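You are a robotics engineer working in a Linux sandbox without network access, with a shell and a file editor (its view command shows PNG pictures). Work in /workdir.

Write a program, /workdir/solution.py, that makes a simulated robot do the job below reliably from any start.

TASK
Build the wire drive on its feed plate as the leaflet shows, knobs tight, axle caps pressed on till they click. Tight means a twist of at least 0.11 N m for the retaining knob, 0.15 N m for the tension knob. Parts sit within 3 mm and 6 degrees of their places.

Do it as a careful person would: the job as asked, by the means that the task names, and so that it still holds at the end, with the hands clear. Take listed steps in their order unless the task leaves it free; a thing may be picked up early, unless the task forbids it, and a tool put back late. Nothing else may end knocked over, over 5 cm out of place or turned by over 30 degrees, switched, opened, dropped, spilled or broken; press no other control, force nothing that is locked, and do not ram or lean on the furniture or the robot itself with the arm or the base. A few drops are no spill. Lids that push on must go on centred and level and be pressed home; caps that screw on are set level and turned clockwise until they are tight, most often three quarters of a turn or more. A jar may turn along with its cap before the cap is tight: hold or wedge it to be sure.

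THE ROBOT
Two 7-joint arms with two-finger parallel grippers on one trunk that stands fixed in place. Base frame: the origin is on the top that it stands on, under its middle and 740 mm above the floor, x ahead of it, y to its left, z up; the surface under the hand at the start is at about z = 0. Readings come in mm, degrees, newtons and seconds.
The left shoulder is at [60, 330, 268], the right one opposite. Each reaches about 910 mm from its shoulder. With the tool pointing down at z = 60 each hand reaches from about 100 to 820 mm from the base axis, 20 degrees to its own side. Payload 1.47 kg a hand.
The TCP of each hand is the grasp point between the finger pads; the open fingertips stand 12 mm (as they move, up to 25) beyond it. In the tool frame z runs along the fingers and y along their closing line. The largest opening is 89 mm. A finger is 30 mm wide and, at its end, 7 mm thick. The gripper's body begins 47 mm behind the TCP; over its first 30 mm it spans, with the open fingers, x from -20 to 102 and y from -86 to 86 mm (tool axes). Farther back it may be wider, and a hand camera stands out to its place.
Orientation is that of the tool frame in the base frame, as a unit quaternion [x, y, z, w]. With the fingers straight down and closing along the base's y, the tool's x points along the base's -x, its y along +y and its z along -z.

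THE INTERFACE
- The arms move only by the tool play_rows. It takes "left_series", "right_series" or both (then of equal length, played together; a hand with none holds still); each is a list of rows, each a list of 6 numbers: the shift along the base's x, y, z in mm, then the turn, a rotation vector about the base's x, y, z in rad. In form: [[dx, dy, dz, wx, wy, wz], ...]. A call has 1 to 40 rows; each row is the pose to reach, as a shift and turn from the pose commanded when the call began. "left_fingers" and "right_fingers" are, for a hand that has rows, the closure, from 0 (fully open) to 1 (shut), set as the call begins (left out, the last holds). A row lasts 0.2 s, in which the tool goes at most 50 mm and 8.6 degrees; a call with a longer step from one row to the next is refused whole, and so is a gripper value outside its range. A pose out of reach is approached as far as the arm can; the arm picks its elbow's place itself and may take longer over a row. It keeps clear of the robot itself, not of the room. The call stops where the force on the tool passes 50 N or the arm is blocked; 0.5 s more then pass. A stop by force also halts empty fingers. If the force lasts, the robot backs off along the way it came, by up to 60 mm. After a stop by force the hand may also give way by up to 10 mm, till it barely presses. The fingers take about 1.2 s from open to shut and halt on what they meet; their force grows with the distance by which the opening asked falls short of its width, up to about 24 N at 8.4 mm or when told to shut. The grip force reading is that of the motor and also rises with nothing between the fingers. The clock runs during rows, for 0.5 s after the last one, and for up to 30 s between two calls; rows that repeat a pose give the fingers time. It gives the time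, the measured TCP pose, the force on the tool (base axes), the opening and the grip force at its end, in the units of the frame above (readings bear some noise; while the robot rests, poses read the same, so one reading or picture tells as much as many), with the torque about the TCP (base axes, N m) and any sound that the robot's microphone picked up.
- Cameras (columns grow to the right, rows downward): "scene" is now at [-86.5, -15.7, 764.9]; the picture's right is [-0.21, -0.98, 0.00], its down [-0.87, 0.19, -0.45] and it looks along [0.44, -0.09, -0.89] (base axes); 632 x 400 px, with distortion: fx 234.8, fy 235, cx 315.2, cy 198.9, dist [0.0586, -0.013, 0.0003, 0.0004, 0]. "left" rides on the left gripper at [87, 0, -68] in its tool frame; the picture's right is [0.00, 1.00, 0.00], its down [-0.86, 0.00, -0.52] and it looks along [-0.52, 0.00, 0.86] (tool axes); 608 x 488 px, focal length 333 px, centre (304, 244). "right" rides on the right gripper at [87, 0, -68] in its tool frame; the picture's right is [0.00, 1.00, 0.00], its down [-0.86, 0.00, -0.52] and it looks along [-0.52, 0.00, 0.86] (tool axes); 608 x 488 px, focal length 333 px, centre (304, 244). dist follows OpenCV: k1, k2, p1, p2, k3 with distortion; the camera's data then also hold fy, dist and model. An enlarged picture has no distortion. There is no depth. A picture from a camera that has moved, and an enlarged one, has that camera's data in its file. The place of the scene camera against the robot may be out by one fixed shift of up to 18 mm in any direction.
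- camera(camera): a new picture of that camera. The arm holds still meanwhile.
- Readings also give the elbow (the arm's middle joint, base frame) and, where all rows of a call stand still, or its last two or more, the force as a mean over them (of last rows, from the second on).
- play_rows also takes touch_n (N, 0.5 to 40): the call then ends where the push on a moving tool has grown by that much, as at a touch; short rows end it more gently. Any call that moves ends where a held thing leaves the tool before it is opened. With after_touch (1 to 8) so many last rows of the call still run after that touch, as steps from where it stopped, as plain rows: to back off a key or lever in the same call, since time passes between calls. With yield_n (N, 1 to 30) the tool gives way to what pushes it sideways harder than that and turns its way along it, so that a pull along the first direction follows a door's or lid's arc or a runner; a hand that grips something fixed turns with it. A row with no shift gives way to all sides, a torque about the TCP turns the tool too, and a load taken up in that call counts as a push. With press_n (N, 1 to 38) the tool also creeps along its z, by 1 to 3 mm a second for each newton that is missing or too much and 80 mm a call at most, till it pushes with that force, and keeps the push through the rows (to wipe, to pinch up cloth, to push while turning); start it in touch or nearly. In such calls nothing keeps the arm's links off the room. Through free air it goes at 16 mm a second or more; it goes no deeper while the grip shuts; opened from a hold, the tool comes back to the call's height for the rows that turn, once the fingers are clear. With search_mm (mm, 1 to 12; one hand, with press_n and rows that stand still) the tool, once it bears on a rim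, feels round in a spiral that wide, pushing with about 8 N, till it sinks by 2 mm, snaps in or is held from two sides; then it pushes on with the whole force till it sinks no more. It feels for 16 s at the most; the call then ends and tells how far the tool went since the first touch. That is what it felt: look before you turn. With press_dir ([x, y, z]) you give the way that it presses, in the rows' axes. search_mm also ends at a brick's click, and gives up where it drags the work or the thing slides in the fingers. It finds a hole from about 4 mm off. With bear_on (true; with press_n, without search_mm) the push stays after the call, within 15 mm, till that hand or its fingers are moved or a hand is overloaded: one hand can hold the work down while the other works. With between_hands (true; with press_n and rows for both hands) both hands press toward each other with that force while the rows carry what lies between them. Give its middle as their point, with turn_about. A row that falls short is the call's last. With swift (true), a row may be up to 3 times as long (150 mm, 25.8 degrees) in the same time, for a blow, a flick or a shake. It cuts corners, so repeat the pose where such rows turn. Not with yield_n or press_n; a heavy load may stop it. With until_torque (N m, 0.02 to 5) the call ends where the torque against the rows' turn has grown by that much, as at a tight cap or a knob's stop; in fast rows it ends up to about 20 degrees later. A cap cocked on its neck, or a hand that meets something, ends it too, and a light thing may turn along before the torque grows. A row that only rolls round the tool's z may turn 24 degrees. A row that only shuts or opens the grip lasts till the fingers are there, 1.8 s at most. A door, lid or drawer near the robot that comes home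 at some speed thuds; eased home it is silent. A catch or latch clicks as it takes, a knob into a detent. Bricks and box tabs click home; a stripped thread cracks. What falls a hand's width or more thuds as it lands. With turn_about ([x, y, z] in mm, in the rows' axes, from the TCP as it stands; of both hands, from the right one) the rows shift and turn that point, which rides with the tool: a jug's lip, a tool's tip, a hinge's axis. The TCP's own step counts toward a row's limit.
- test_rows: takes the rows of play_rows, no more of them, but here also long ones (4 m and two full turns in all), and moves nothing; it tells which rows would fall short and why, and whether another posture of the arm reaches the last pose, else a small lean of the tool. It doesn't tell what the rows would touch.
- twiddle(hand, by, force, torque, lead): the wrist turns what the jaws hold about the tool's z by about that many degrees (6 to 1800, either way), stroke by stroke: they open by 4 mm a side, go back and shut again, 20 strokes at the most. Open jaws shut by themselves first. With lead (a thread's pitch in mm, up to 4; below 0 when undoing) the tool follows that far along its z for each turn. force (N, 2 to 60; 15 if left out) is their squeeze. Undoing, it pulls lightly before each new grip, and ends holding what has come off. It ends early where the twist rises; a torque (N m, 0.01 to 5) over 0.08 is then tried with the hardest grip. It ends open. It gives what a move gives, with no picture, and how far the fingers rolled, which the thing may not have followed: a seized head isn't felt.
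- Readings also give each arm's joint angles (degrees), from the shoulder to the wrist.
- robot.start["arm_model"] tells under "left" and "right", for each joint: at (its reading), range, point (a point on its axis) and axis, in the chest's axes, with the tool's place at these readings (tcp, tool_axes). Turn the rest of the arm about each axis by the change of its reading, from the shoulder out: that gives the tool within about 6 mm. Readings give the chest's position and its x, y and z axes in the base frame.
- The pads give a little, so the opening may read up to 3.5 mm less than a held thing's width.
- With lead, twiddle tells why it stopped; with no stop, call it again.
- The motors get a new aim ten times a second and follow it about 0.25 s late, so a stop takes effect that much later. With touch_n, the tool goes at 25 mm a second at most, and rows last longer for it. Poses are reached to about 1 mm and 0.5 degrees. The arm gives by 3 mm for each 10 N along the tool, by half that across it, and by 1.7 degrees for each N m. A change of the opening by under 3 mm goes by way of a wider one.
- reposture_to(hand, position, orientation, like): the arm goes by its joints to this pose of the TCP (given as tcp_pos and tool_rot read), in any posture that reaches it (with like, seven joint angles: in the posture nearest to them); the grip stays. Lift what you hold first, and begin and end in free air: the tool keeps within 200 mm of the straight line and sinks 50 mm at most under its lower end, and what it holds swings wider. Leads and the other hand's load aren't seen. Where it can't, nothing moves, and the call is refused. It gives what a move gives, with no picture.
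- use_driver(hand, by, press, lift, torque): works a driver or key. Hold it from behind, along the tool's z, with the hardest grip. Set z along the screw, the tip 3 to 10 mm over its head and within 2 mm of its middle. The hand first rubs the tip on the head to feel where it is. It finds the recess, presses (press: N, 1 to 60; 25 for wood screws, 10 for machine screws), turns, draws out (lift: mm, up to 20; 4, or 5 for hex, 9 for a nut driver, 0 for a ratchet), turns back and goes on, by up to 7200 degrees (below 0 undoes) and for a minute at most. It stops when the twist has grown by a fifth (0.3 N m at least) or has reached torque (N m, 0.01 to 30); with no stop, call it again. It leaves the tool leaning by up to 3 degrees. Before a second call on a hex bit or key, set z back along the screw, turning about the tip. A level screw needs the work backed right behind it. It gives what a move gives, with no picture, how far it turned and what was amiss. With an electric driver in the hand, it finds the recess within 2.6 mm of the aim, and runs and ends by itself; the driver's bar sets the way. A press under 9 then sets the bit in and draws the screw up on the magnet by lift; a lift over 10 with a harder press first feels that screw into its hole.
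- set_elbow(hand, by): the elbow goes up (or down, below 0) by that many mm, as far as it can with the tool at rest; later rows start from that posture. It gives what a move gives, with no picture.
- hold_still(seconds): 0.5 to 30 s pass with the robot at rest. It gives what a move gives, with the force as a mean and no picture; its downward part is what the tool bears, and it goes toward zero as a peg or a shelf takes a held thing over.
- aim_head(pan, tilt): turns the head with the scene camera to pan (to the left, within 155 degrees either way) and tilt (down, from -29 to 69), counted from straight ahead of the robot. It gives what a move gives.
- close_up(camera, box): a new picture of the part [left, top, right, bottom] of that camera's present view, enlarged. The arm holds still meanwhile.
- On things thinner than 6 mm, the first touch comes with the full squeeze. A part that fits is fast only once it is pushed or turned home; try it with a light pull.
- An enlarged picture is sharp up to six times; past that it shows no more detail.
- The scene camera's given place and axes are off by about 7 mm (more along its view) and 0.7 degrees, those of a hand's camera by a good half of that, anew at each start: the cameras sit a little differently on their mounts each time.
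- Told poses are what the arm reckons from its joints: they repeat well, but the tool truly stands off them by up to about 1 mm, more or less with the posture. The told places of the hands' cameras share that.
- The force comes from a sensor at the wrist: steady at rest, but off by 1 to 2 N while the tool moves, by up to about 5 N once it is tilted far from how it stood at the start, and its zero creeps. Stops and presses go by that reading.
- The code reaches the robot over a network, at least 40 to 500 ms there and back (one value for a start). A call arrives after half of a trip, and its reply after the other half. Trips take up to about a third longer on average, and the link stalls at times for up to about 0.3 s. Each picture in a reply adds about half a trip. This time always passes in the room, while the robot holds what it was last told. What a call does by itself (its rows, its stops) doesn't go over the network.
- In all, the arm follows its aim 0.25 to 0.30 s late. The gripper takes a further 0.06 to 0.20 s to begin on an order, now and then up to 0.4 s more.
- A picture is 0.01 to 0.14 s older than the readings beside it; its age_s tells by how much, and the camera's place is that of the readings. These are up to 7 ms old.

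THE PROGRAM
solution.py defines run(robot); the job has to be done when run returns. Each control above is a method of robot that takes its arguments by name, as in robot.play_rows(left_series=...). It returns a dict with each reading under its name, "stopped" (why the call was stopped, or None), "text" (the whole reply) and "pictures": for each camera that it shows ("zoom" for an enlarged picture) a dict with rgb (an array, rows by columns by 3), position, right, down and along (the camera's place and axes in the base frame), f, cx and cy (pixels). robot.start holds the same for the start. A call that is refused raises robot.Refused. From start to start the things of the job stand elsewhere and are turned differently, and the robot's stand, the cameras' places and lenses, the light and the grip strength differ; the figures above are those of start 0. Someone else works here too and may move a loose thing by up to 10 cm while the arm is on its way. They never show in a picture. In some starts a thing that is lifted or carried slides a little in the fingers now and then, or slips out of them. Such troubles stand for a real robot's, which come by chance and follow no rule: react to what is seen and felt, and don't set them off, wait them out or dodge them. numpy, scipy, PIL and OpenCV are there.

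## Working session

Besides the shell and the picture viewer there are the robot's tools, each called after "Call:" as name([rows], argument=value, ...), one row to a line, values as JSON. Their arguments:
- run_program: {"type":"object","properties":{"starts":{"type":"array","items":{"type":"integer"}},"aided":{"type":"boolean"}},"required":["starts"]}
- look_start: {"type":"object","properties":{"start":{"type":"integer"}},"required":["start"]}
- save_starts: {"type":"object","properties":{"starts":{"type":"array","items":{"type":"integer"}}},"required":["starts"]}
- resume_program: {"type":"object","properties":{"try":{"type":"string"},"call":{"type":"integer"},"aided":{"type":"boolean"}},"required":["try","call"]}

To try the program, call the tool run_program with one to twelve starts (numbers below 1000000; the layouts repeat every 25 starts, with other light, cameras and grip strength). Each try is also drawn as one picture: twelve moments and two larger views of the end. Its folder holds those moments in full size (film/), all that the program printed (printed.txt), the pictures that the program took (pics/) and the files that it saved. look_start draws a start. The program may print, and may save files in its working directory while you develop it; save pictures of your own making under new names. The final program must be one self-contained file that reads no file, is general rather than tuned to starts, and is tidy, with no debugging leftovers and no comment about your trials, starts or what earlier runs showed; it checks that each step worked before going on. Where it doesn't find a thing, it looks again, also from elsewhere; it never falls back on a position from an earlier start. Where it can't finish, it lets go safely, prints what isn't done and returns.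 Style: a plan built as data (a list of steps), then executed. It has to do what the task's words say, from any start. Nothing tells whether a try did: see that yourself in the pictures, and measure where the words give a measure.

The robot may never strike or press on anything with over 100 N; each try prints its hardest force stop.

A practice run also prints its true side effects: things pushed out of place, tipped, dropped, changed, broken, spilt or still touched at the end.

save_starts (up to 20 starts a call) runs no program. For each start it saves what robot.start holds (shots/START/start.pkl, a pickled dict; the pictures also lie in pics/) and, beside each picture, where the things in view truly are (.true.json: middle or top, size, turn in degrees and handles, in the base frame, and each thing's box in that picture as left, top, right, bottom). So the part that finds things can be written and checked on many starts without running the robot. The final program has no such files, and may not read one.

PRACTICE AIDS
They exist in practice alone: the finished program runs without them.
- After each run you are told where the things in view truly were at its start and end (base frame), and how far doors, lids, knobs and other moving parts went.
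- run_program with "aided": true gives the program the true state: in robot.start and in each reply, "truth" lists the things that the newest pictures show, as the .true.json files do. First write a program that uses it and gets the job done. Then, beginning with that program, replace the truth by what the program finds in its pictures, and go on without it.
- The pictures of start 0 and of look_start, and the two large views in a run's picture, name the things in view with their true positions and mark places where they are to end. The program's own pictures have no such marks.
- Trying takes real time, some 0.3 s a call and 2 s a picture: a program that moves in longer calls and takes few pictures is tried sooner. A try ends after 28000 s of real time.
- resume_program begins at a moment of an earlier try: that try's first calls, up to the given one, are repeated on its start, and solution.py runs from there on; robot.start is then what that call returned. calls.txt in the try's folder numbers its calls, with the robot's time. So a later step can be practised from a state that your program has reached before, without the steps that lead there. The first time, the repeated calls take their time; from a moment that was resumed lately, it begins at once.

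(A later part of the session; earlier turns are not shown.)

View /workdir/v/m.png

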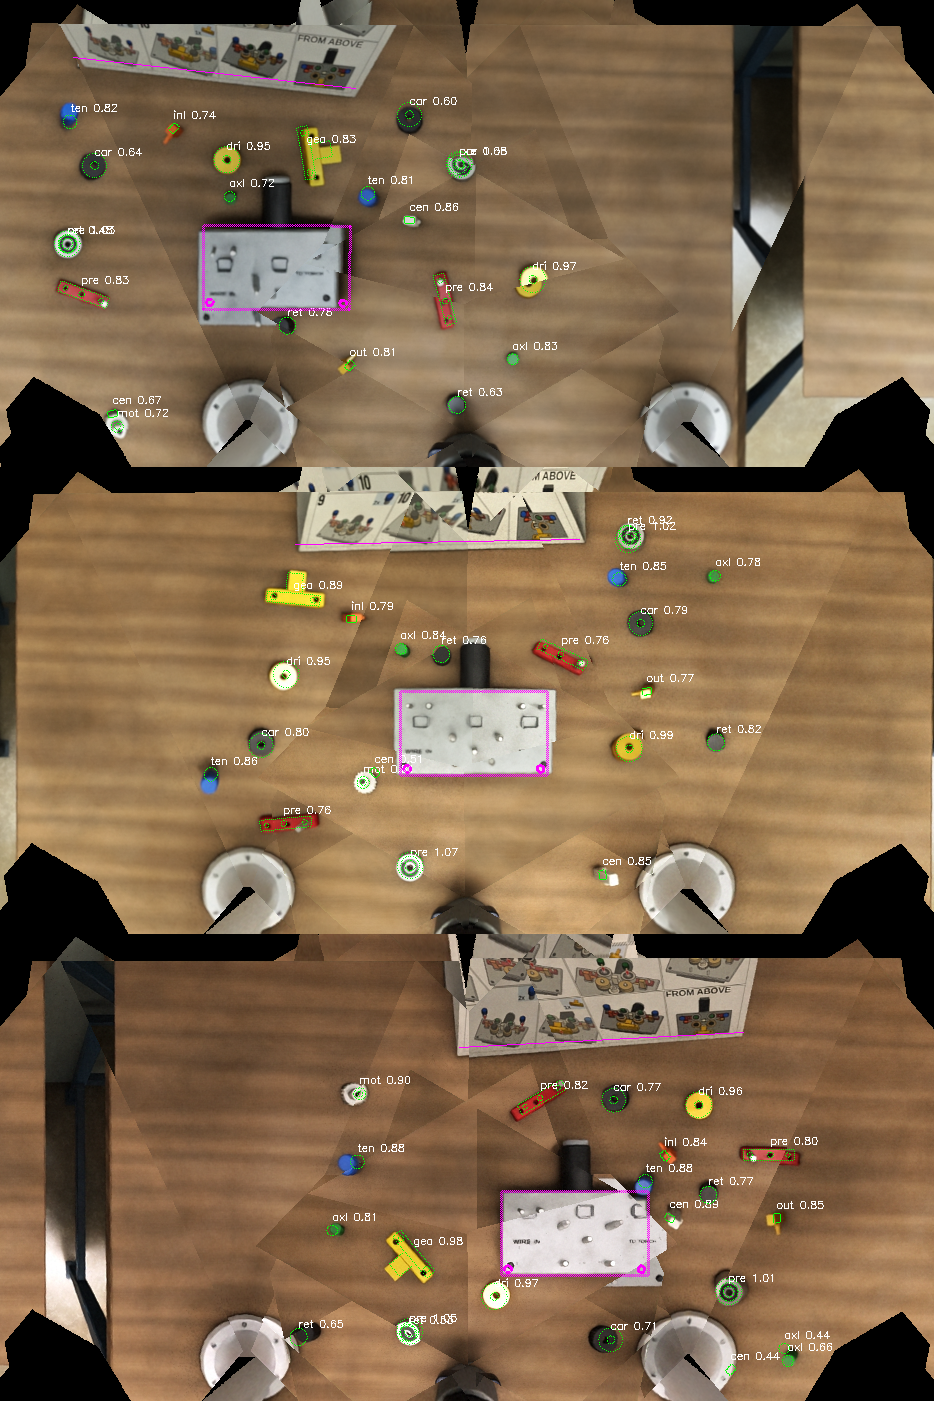

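```bash
cd /workdir && ls && wc -l src/*.py && cat src/00_head.py src/05_solids.py
```

```text
ba0.py
colstat.py
devlib.py
dv.py
main.py
meas2.py
meas3.py
meas_all.py
meas_parts0.py
meas_plate.py
mont.py
montf.py
pics
runs
shots
solution.py
src
start0
survey_main.py
t_find.py
v
   86 src/00_head.py
   93 src/05_solids.py
  204 src/10_vision.py
   84 src/20_parts.py
  156 src/30_find.py
  623 total
"""Builds the four-roll wire drive on its feed plate, in the order of the leaflet.

Lengths are in mm and angles in degrees unless said otherwise; poses are 4 x 4 matrices in the base frame.
"""
import copy
import itertools
from dataclasses import dataclass, field

import cv2
import numpy as np
from scipy.spatial.transform import Rotation


# ---------------------------------------------------------------- poses

def frame(position=(0, 0, 0), rotation=np.eye(3)):
    pose = np.eye(4)
    pose[:3, :3], pose[:3, 3] = rotation, position
    return pose


def turn(axis, degrees):
    i, j = {"x": (1, 2), "y": (2, 0), "z": (0, 1)}[axis]
    c, s = np.cos(np.radians(degrees)), np.sin(np.radians(degrees))
    pose = np.eye(4)
    pose[i, i], pose[i, j], pose[j, i], pose[j, j] = c, -s, s, c
    return pose


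def flat(x, y, z, yaw=0.0):
    """An upright pose."""
    return frame((x, y, z)) @ turn("z", yaw)


def twist(values):
    """A shift followed by a turn, given as a rotation vector in degrees."""
    return frame(values[:3], cv2.Rodrigues(np.radians(np.asarray(values[3:6], float)))[0])


def apply(pose, points):
    return np.asarray(points, float) @ pose[:3, :3].T + pose[:3, 3]


def yaw_of(pose):
    return np.degrees(np.arctan2(-pose[0, 1], pose[1, 1]))


def wrap(degrees, period=360.0):
    return (degrees + period / 2) % period - period / 2


# ---------------------------------------------------------------- edges of flat faces
# An edge point is three vectors: its place, the way off its face, and the way along the edge.

def circle(radius, z, x=0.0, y=0.0, hole=False):
    angles = np.linspace(0, 2 * np.pi, int(np.clip(5 * radius, 16, 64)), endpoint=False)
    out = np.column_stack([np.cos(angles), np.sin(angles), 0 * angles])
    return np.stack([radius * out + (x, y, z), -out if hole else out, np.cross((0, 0, 1), out)], axis=1)


def line(a, b, z, pitch=1.5):
    """An edge from a to b with its face on the left."""
    a, b = np.array([*a, z], float), np.array([*b, z], float)
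    length = np.linalg.norm(b - a)
    along = (b - a) / length
    places = a + np.linspace(1.2, length - 1.2, max(int(length / pitch), 3))[:, None] * along
    return np.stack(np.broadcast_arrays(places, np.cross(along, (0, 0, 1)), along), axis=1)


def rectangle(x0, x1, y0, y1, z, pitch=1.5):
    corners = [(x0, y0), (x1, y0), (x1, y1), (x0, y1), (x0, y0)]
    return np.concatenate([line(a, b, z, pitch) for a, b in zip(corners, corners[1:])])


def moved(pose, edges):
    out = edges @ pose[:3, :3].T
    out[:, 0] += pose[:3, 3]
    return out


CAMERA_IN_TOOL = frame((86.6, 0.0, -67.66), np.array([[0, -0.8559, -0.5171], [1, 0, 0], [0, -0.5171, 0.8559]]))
MIN_EDGE_SLOPE = 3.0      # grey levels per pixel
FIELD_BORDER = 64         # pixels of padding round a direction field
EDGE_REDUNDANCY = 6.0     # neighbouring edge points share their errors


# ---------------------------------------------------------------- solids

@dataclass
class Solid:
    """A box whose upright edges may be rounded, as far as a cylinder."""
    pose: np.ndarray
    half: np.ndarray
    radius: float = 0.0

    def at(self, pose):
        return Solid(pose @ self.pose, self.half, self.radius)

    def distance(self, points):
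        local = np.abs((points - self.pose[:3, 3]) @ self.pose[:3, :3]) - self.half
        x, y, z = local[..., 0] + self.radius, local[..., 1] + self.radius, local[..., 2]
        side = np.hypot(np.maximum(x, 0), np.maximum(y, 0)) + np.minimum(np.maximum(x, y), 0) - self.radius
        return np.hypot(np.maximum(side, 0), np.maximum(z, 0)) + np.minimum(np.maximum(side, z), 0)

    def skin(self, pitch):
        """Points on the surface."""
        axes = [np.linspace(-1, 1, int(np.ceil(2 * h / pitch)) + 1) for h in self.half]
        unit = np.stack(np.meshgrid(*axes), -1).reshape(-1, 3)
        unit = unit[np.abs(unit).max(1) == 1]
        if self.radius:
            flat_part = unit[:, :2]
            flat_part *= (np.abs(flat_part).max(1) / np.maximum(np.linalg.norm(flat_part, axis=1), 1e-9))[:, None]
        return apply(self.pose, unit * self.half)


def box(x0, x1, y0, y1, z0, z1):
    low, high = np.array([x0, y0, z0], float), np.array([x1, y1, z1], float)
    return Solid(frame((low + high) / 2), np.abs(high - low) / 2)


def post(radius, z0, z1, x=0.0, y=0.0):
    return Solid(frame((x, y, (z0 + z1) / 2)), np.array([radius, radius, abs(z1 - z0) / 2]), radius)


def placed(solids, pose):
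    return [solid.at(pose) for solid in solids]


def distance(solids, points, limit=40.0):
    """How far each point is from the nearest solid, up to the limit."""
    points = np.asarray(points, float)
    out = np.full(points.shape[:-1], limit)
    low, high = points.reshape(-1, 3).min(0) - limit, points.reshape(-1, 3).max(0) + limit
    for solid in solids:
        extent, middle = np.abs(solid.pose[:3, :3]) @ solid.half, solid.pose[:3, 3]
        if (middle + extent > low).all() and (middle - extent < high).all():
            out = np.minimum(out, solid.distance(points))
    return out


def hidden(solids, points, eye):
    """Which points have a solid between them and the eye."""
    start, towards = np.asarray(points, float), eye - np.asarray(points, float)
    blocked = np.zeros(len(start), bool)
    first = 2.0 / np.linalg.norm(towards, axis=1)
    for solid in solids:
        origin, ray = (start - solid.pose[:3, 3]) @ solid.pose[:3, :3], towards @ solid.pose[:3, :3] + 1e-9
        bounds = np.sort([(-solid.half - origin) / ray, (solid.half - origin) / ray], axis=0)
        enter, leave = np.maximum(bounds[0].max(1), first), np.minimum(bounds[1].min(1), 0.95)
        if solid.radius:
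            nearest = np.clip(-(origin * ray)[:, :2].sum(1) / (ray[:, :2] ** 2).sum(1), enter, leave)
            enter[np.linalg.norm((origin + nearest[:, None] * ray)[:, :2], axis=1) > solid.radius] = np.inf
        blocked |= enter < leave
    return blocked


# ---------------------------------------------------------------- the gripper, in its tool frame

FULL_OPENING = 88.8


def fingertip(opening):
    """How far the fingertips stand beyond the TCP: they swing on links 55 mm long."""
    return np.sqrt(55.0 ** 2 - (opening / 2 - 8.94) ** 2) - 29.7


def fingers(opening, margin=0.0):
    tip, sections = fingertip(opening), []
    for side in (-1, 1):
        for low, high, thick, wide in ((0, 11, 7, 16), (11, 42, 14, 16), (42, 52, 22, 16), (52, 62, 37, 9), (62, 90, 58, 9)):
            outer = min(opening / 2 + thick, 86) + margin
            sections.append(box(-wide - margin, wide + margin, side * (opening / 2 - margin), side * outer,
                                tip - high, tip - low + margin))
    return sections


HAND_BODY = [box(-28, 28, -60, 60, -150, -47), box(20, 103, -26, 26, -110, -47), post(46, -260, -150)]
```

```bash
cd /workdir && cat src/10_vision.py src/20_parts.py
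```

```text
# ---------------------------------------------------------------- pictures

OTHER, WOOD, RED, ORANGE, YELLOW, GREEN, BLUE, LIGHT, DARK = range(9)


@dataclass
class Camera:
    """What has been learnt about a hand camera."""
    mount: np.ndarray = field(default_factory=lambda: np.zeros(6))    # its correction: shift and turn in its own axes
    wood: np.ndarray = field(default_factory=lambda: np.array([0.28, -0.37, 4.75]))    # the bench's log colour in it


def classify(image, camera):
    """Names each pixel's colour, judged against the wood of the bench."""
    red, green, blue = cv2.split(np.log(image + 8))
    tint = np.dstack([red - green, blue - green, green])
    woody = (np.abs(tint - (0.3, -0.39, 4.8)) < (0.15, 0.17, 0.8)).all(2)
    if woody.mean() > 0.08:
        camera.wood = np.median(tint[woody][::7], axis=0)
    a, b, light = cv2.split((tint - camera.wood - (-0.23, 0.31, 0)).astype(np.float32))
    strength, hue = np.hypot(a, b), np.degrees(np.arctan2(b, a))
    tests = {WOOD: np.hypot(a - 0.23, b + 0.31) < 0.14,
             RED: (np.abs(hue) < 22) & (strength > 0.4),
             ORANGE: (hue > -66) & (hue <= -22) & (strength > 0.64),
             YELLOW: (hue > -112) & (hue <= -66) & ((strength > 0.64) | ((strength > 0.2) & (light > 0.2) & (hue < -74))),
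             GREEN: (hue > -175) & (hue <= -112) & (strength > 0.3),
             BLUE: (hue > 100) & (hue < 170) & (strength > 0.28),
             LIGHT: (strength < 0.2) & (light >= -0.05),
             DARK: (strength < 0.2) & (light < -0.05)}
    return np.select(list(tests.values()), list(tests), OTHER).astype(np.uint8)


class View:
    """A picture from a hand camera, with the fingers that stand in it."""

    def __init__(self, picture, camera, opening=FULL_OPENING):
        self.rgb = np.ascontiguousarray(np.asarray(picture["rgb"])[..., :3])
        self.smooth = cv2.GaussianBlur(self.rgb.astype(np.float32), (0, 0), 0.8)
        self.colours = classify(self.smooth, camera)
        self.f = float(picture["f"])
        self.centre = np.array([picture["cx"], picture["cy"]], float) - 0.5
        axes = np.column_stack([picture["right"], picture["down"], picture["along"]])
        self.told = frame(picture["position"], Rotation.from_matrix(axes).as_matrix())
        self.tool = self.told @ np.linalg.inv(CAMERA_IN_TOOL)
        self.fingers = placed(fingers(opening, 1.0), self.tool)
        self.camera = camera
        self.fields = {}

    def pose(self, mount=None):
        return self.told @ twist(self.camera.mount if mount is None else mount)

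    @property
    def eye(self):
        return self.pose()[:3, 3]

    def project(self, points, mount=None):
        pose = self.pose(mount)
        local = (np.asarray(points, float) - pose[:3, 3]) @ pose[:3, :3]
        return self.centre + self.f * local[..., :2] / np.maximum(local[..., 2:], 1.0)

    def on_level(self, pixels, z):
        """Where the rays through these pixels meet the height z."""
        pose = self.pose()
        rays = (np.asarray(pixels, float) - self.centre) / self.f @ pose[:3, :2].T + pose[:3, 2]
        return pose[:3, 3] + rays * ((z - pose[2, 3]) / np.minimum(rays[..., 2:], -1e-3))

    def scale(self, point):
        """Pixels per mm at this point."""
        pose = self.pose()
        return self.f / max((np.asarray(point) - pose[:3, 3]) @ pose[:3, 2], 1.0)

    def inside(self, pixels, margin=0.0):
        size = np.array(self.rgb.shape[1::-1]) - 1
        return ((pixels >= margin) & (pixels <= size - margin)).all(-1)

    def sees(self, points, solids=()):
        return self.inside(self.project(points), 3) & ~hidden(self.fingers + list(solids), points, self.eye)

    def colour_at(self, points):
        pixels = np.round(self.project(points)).astype(int)
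        inside = self.inside(pixels)
        pixels[~inside] = 0
        return np.where(inside, self.colours[pixels[..., 1], pixels[..., 0]], OTHER)

    def silhouette(self, solids):
        mask, pose = np.zeros(self.colours.shape, np.uint8), self.pose()
        for solid in solids:
            points = solid.skin(solid.radius / 2 if solid.radius else 60.0)
            points = points[(points - pose[:3, 3]) @ pose[:3, 2] > 8]
            if len(points) > 2:
                hull = cv2.convexHull(np.round(self.project(points) * 4).astype(np.int32))
                cv2.fillConvexPoly(mask, hull, 1, shift=2)
        return mask > 0

    def directions(self, shrink):
        if shrink not in self.fields:
            small = cv2.resize(self.rgb, None, fx=shrink, fy=shrink, interpolation=cv2.INTER_AREA)
            self.fields[shrink] = np.pad(direction_field(small), FIELD_BORDER)
        return self.fields[shrink]

    def sample(self, pixels, image=None):
        image = self.smooth if image is None else image
        flat = np.asarray(pixels, np.float32).reshape(-1, 2)
        padded = np.pad(flat, ((0, -len(flat) % 256 or 256), (0, 0))).reshape(-1, 256, 2)
        out = cv2.remap(image, padded, None, cv2.INTER_LINEAR, borderMode=cv2.BORDER_REPLICATE)
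        return out.reshape((-1,) + image.shape[2:])[:len(flat)].reshape(np.shape(pixels)[:-1] + image.shape[2:])


def edge_normals(view, edges, mount=None):
    """Pixels of edge points, the unit normals that lead off their face, and pixels per mm along those."""
    pixels, outward, along = view.project([edges[:, 0] + step for step in (0, 0.1 * edges[:, 1], 0.1 * edges[:, 2])], mount)
    outward, along = (outward - pixels) / 0.1, along - pixels
    normals = along[:, ::-1] * [1, -1] / (np.linalg.norm(along, axis=1, keepdims=True) + 1e-9)
    scale = (normals * outward).sum(1)
    return pixels, normals * np.where(scale < 0, -1, 1)[:, None], np.abs(scale)


def match_edges(view, edges, mount, reach):
    """Walks off the face at each edge point and finds the first clear change of colour within `reach` mm."""
    pixels, normals, scale = edge_normals(view, edges, mount)
    span = np.maximum(reach * scale, 2.0)
    count = int(np.ceil(span.max())) + 2
    steps = np.arange(-count, count + 1.0)
    line = pixels[:, None] + steps[:, None] * normals[:, None]
    side = (normals[:, ::-1] * [1, -1])[:, None]
    colours = sum(view.sample(line + k * side) for k in (-1.2, 0.0, 1.2)) / 3
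    slope = np.linalg.norm(colours[:, 2:] - colours[:, :-2], axis=2) / 2
    middle, near = slope[:, 1:-1], np.abs(steps[2:-2]) <= span[:, None]
    floor = np.maximum(MIN_EDGE_SLOPE, 0.22 * (middle * near).max(1, keepdims=True))
    peaks = near & (middle >= slope[:, :-2]) & (middle > slope[:, 2:]) & (middle > floor)
    first, rows = peaks.argmax(1), np.arange(len(edges))
    a, b, c = (slope[rows, first + k] for k in range(3))
    offset = steps[2:-2][first] + np.clip(0.5 * (a - c) / np.minimum(a - 2 * b + c, -1e-6), -0.5, 0.5)
    found = peaks.any(1) & view.inside(pixels, 3)
    return pixels + offset[:, None] * normals, normals, scale, found


def fit_edges(sightings, start, spread, reaches=(2.5, 1.8, 1.2, 0.8)):
    """Adjusts parameters until model edges lie on picture edges.

    Each sighting is (view, model); model(parameters) gives (edges in the base frame, camera correction or None).
    `spread` says how far each parameter may be from `start`.
    Returns the parameters and, for each sighting, which of its edge points were confirmed.
    """
    start, spread = np.asarray(start, float), np.asarray(spread, float)
    x = start.copy()
    for reach in reaches:
        matches = [match_edges(view, *model(x), reach) for view, model in sightings]
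        scale = np.concatenate([m[2] for m in matches])
        found = np.concatenate([m[3] for m in matches])
        noise = np.maximum(0.2 * reach * scale, 0.5)

        def misses(parameters):
            out = []
            for (view, model), (pixels, normals, _, _) in zip(sightings, matches):
                edges, mount = model(parameters)
                out.append(((view.project(edges[:, 0], mount) - pixels) * normals).sum(1))
            return np.concatenate(out)

        miss = misses(x)
        slopes = np.column_stack([(misses(x + 1e-3 * d) - miss) / 1e-3 for d in np.diag(spread)])
        step = np.zeros(len(x))
        for widen in (4, 3, 2, 1.5, 1, 1, 1, 1):
            left = (miss + slopes @ step) / (widen * noise)
            weight = found / (1 + left ** 2) ** 2 / noise ** 2 / EDGE_REDUNDANCY
            step = -np.linalg.solve((slopes.T * weight) @ slopes + np.eye(len(x)),
                                    (slopes.T * weight) @ miss + (x - start) / spread)
        x = x + step * spread
    confirmed = found & (np.abs(misses(x)) < np.maximum(0.45 * scale, 0.9))
    return x, np.split(confirmed, np.cumsum([len(m[3]) for m in matches])[:-1])


def direction_field(rgb):
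    """The direction of the colour change at each pixel, as a complex number of doubled angle and length below 1."""
    image = cv2.GaussianBlur(rgb.astype(np.float32), (0, 0), 0.7)
    dx, dy = (cv2.Sobel(image, cv2.CV_32F, *d, scale=0.125) for d in ((1, 0), (0, 1)))
    xx, yy, xy = (dx * dx).sum(2), (dy * dy).sum(2), (dx * dy).sum(2)
    return ((xx - yy + 2j * xy) / (xx + yy + 60.0)).astype(np.complex64)


def search_edges(view, edges, poses, radius, resolution=1.3):
    """Slides the edges, in each of the poses, over the picture by up to `radius` mm. Gives the best pose and its score."""
    middle = edges[:, 0].mean(0)
    anchor = apply(poses[0], middle)
    shrink = 1 / max(1.0, np.round(2 * view.scale(anchor) / resolution) / 2)
    field = view.directions(shrink)
    reach = min(int(np.ceil(radius * view.scale(anchor) * shrink)), FIELD_BORDER)
    side = 2 * reach + 1
    best = (-1.0, poses[0])
    for pose in poses:
        pixels, normals, _ = edge_normals(view, moved(pose, edges))
        corners = np.round((pixels + 0.5) * shrink - 0.5).astype(int) - reach + FIELD_BORDER
        usable = view.inside(pixels) & (corners >= 0).all(1) & (corners + side <= field.shape[::-1]).all(1)
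        if not usable.any():
            continue
        windows = np.lib.stride_tricks.sliding_window_view(field, (side, side))[corners[usable, 1], corners[usable, 0]]
        wanted = ((normals[usable, 0] - 1j * normals[usable, 1]) ** 2).astype(np.complex64)
        scores = (wanted @ windows.reshape(len(wanted), -1)).real / max(usable.sum(), 0.6 * len(edges))
        if scores.max() > best[0]:
            row, column = divmod(scores.argmax(), side)
            here = apply(pose, middle)
            there = view.on_level(view.project(here) + (np.array([column, row]) - reach) / shrink, here[2])
            best = (float(scores.max()), frame(there - here) @ pose)
    return best[1], best[0]


# ---------------------------------------------------------------- the kit
# A part's own frame lies in its underside, on the axis by which it is fitted, with z up.

@dataclass(eq=False)
class Kind:
    name: str
    count: int
    colour: int
    period: float          # the turn after which it looks the same; 0 for round parts
    edges: np.ndarray      # the borders of its top faces
    patch: np.ndarray      # points on its top face that show its colour
    solids: list

    @property
    def height(self):
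        return max(solid.pose[2, 3] + solid.half[2] for solid in self.solids)


def ring(radius, z):
    return circle(radius, z)[::2, 0]


def grid(x0, x1, y0, y1, z):
    return np.array([(x, y, z) for x in np.linspace(x0, x1, 5) for y in np.linspace(y0, y1, 3)])


def guide(name, colour, period, noses):
    return Kind(name, 1, colour, period, rectangle(-7.1, 7.1, -5.1, 5.1, 36, 0.8), grid(-4, 4, -2, 2, 36),
                [box(-8, 8, -6, 6, 0, 36), box(*noses, -3, 3, 15, 21)])


LEVER = Kind("pressure lever", 2, RED, 360,
             np.concatenate([rectangle(-35.8, 41.2, -8.1, 8.1, 10), circle(4.3, 10, hole=True),
                             circle(3.5, 10, -26, hole=True), circle(3.7, 34, 31.1)]),
             grid(-18, -8, -4, 4, 10), [box(-37.8, 43.2, -10, 10, 0, 10), post(5, 10, 34, 31.1)])
INLET = guide("inlet guide", ORANGE, 360, (0, 24))
CENTRE = guide("centre guide", LIGHT, 180, (-13, 13))
OUTLET = guide("outlet guide", YELLOW, 360, (0, 24))
GEAR = Kind("carrier gear", 2, DARK, 0, np.concatenate([circle(18, 10), circle(5.8, 10, hole=True)]),
            ring(12, 10), [post(19.5, 0, 10)])
PINION = Kind("motor pinion", 1, LIGHT, 0, np.concatenate([circle(8.95, 25), circle(4.35, 25, hole=True)]),
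              ring(6.7, 25), [post(16.5, 0, 10), post(9, 10, 25)])
DRIVE_ROLLER = Kind("drive roller", 2, YELLOW, 0, np.concatenate([circle(19.4, 16), circle(5.8, 16, hole=True)]),
                    ring(13, 16), [post(20, 0, 16)])
PRESSURE_ROLLER = Kind("pressure roller", 2, LIGHT, 0,
                       np.concatenate([circle(19.4, 16), circle(13.9, 16, hole=True), circle(8, 16)]),
                       ring(16.7, 16), [post(20, 0, 16)])
CAP = Kind("axle cap", 2, GREEN, 0, circle(8, 14), ring(4, 14), [post(9, 0, 14)])
RETAINING_KNOB = Kind("retaining knob", 2, DARK, 0, circle(12.7, 16), ring(7, 16), [post(13.5, 0, 16)])
TENSION_KNOB = Kind("tension knob", 2, BLUE, 0, circle(10.1, 40), ring(5, 40), [post(8, 0, 22), post(12, 22, 40)])
GUARD = Kind("gear guard", 1, YELLOW, 360,
             np.concatenate([rectangle(-40, 40, -8, 8, 30), circle(4.3, 30, -30, hole=True),
                             circle(4.3, 30, 30, hole=True), line((12, 11), (12, 37.8), 29.5),
                             line((12, 37.8), (-12, 37.8), 29.5), line((-12, 37.8), (-12, 11), 29.5)]),
             grid(-18, 18, -4, 4, 30), [box(-42, 42, -10, 10, 0, 30), box(-12, 12, 10, 38, 27, 29.5)])
KINDS = [LEVER, INLET, CENTRE, OUTLET, GEAR, PINION, DRIVE_ROLLER, PRESSURE_ROLLER, CAP, RETAINING_KNOB,
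         TENSION_KNOB, GUARD]

# The plate's frame lies in the middle of its top: x runs to TO TORCH, y to the motor.
PLATE_HEIGHT = 50.0
SHAFT, MOTOR_SHAFT, PIVOT, STUD, GUARD_PIN = (32, -1.6), (0, -20), (63.1, 39.8), (89.1, 39.8), (30, -51)
AXLE, WIRE_LINE, OUTER_SOCKET = (32, 39.8), 19.3, 75.0
PINS = [(side * x, y, height, radius, top)
        for (x, y), height, radius, top in ((SHAFT, 36.2, 3, 1.95), (PIVOT, 15.7, 4, 2.75), (STUD, 21.8, 3, 1.9),
                                            (GUARD_PIN, 17.7, 4, 2.75))
        for side in (-1, 1)] + [(*MOTOR_SHAFT, 19.6, 4, 2.75)]
PLATE_OUTLINE = np.concatenate([rectangle(-109.9, 109.9, -62.9, 62.9, 0, 3),
                                circle(5, 0.4, -100, -53, hole=True), circle(5, 0.4, 100, -53, hole=True)])
PLATE_EDGES = np.concatenate([PLATE_OUTLINE] + [circle(top, height, x, y) for x, y, height, _, top in PINS])
PLATE_SOLIDS = ([box(-112, 112, -65, 65, -PLATE_HEIGHT, 0), box(-21, 21, 65, 143, -PLATE_HEIGHT, -7)]
                + [post(radius, 0, height, x, y) for x, y, height, radius, _ in PINS]
                + [post(5, 0, 25.5, side * SHAFT[0], SHAFT[1]) for side in (-1, 1)]
                + [box(x - 11, x + 11, WIRE_LINE - 9, WIRE_LINE + 9, 0, 10) for x in (-OUTER_SOCKET, 0, OUTER_SOCKET)])


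# The leaflet's frame lies in the middle of its foot, with y leading away behind it.
LEAFLET_HALF_WIDTH = 213.0
LEAFLET_SOLIDS = [box(-LEAFLET_HALF_WIDTH, LEAFLET_HALF_WIDTH, 0, 305, -8, 0).at(turn("x", 60)),
                  box(-LEAFLET_HALF_WIDTH, LEAFLET_HALF_WIDTH, 40, 170, 0, 70)]
SHOULDERS = {"left": np.array([60.0, 330.0]), "right": np.array([60.0, -330.0])}
ROBOT_SOLIDS = ([post(radius, 0, top, *place) for place in SHOULDERS.values() for radius, top in ((64, 12), (50, 330))]
                + [post(51, 0, 60), box(-90, 35, -28, 28, 0, 330)])
```

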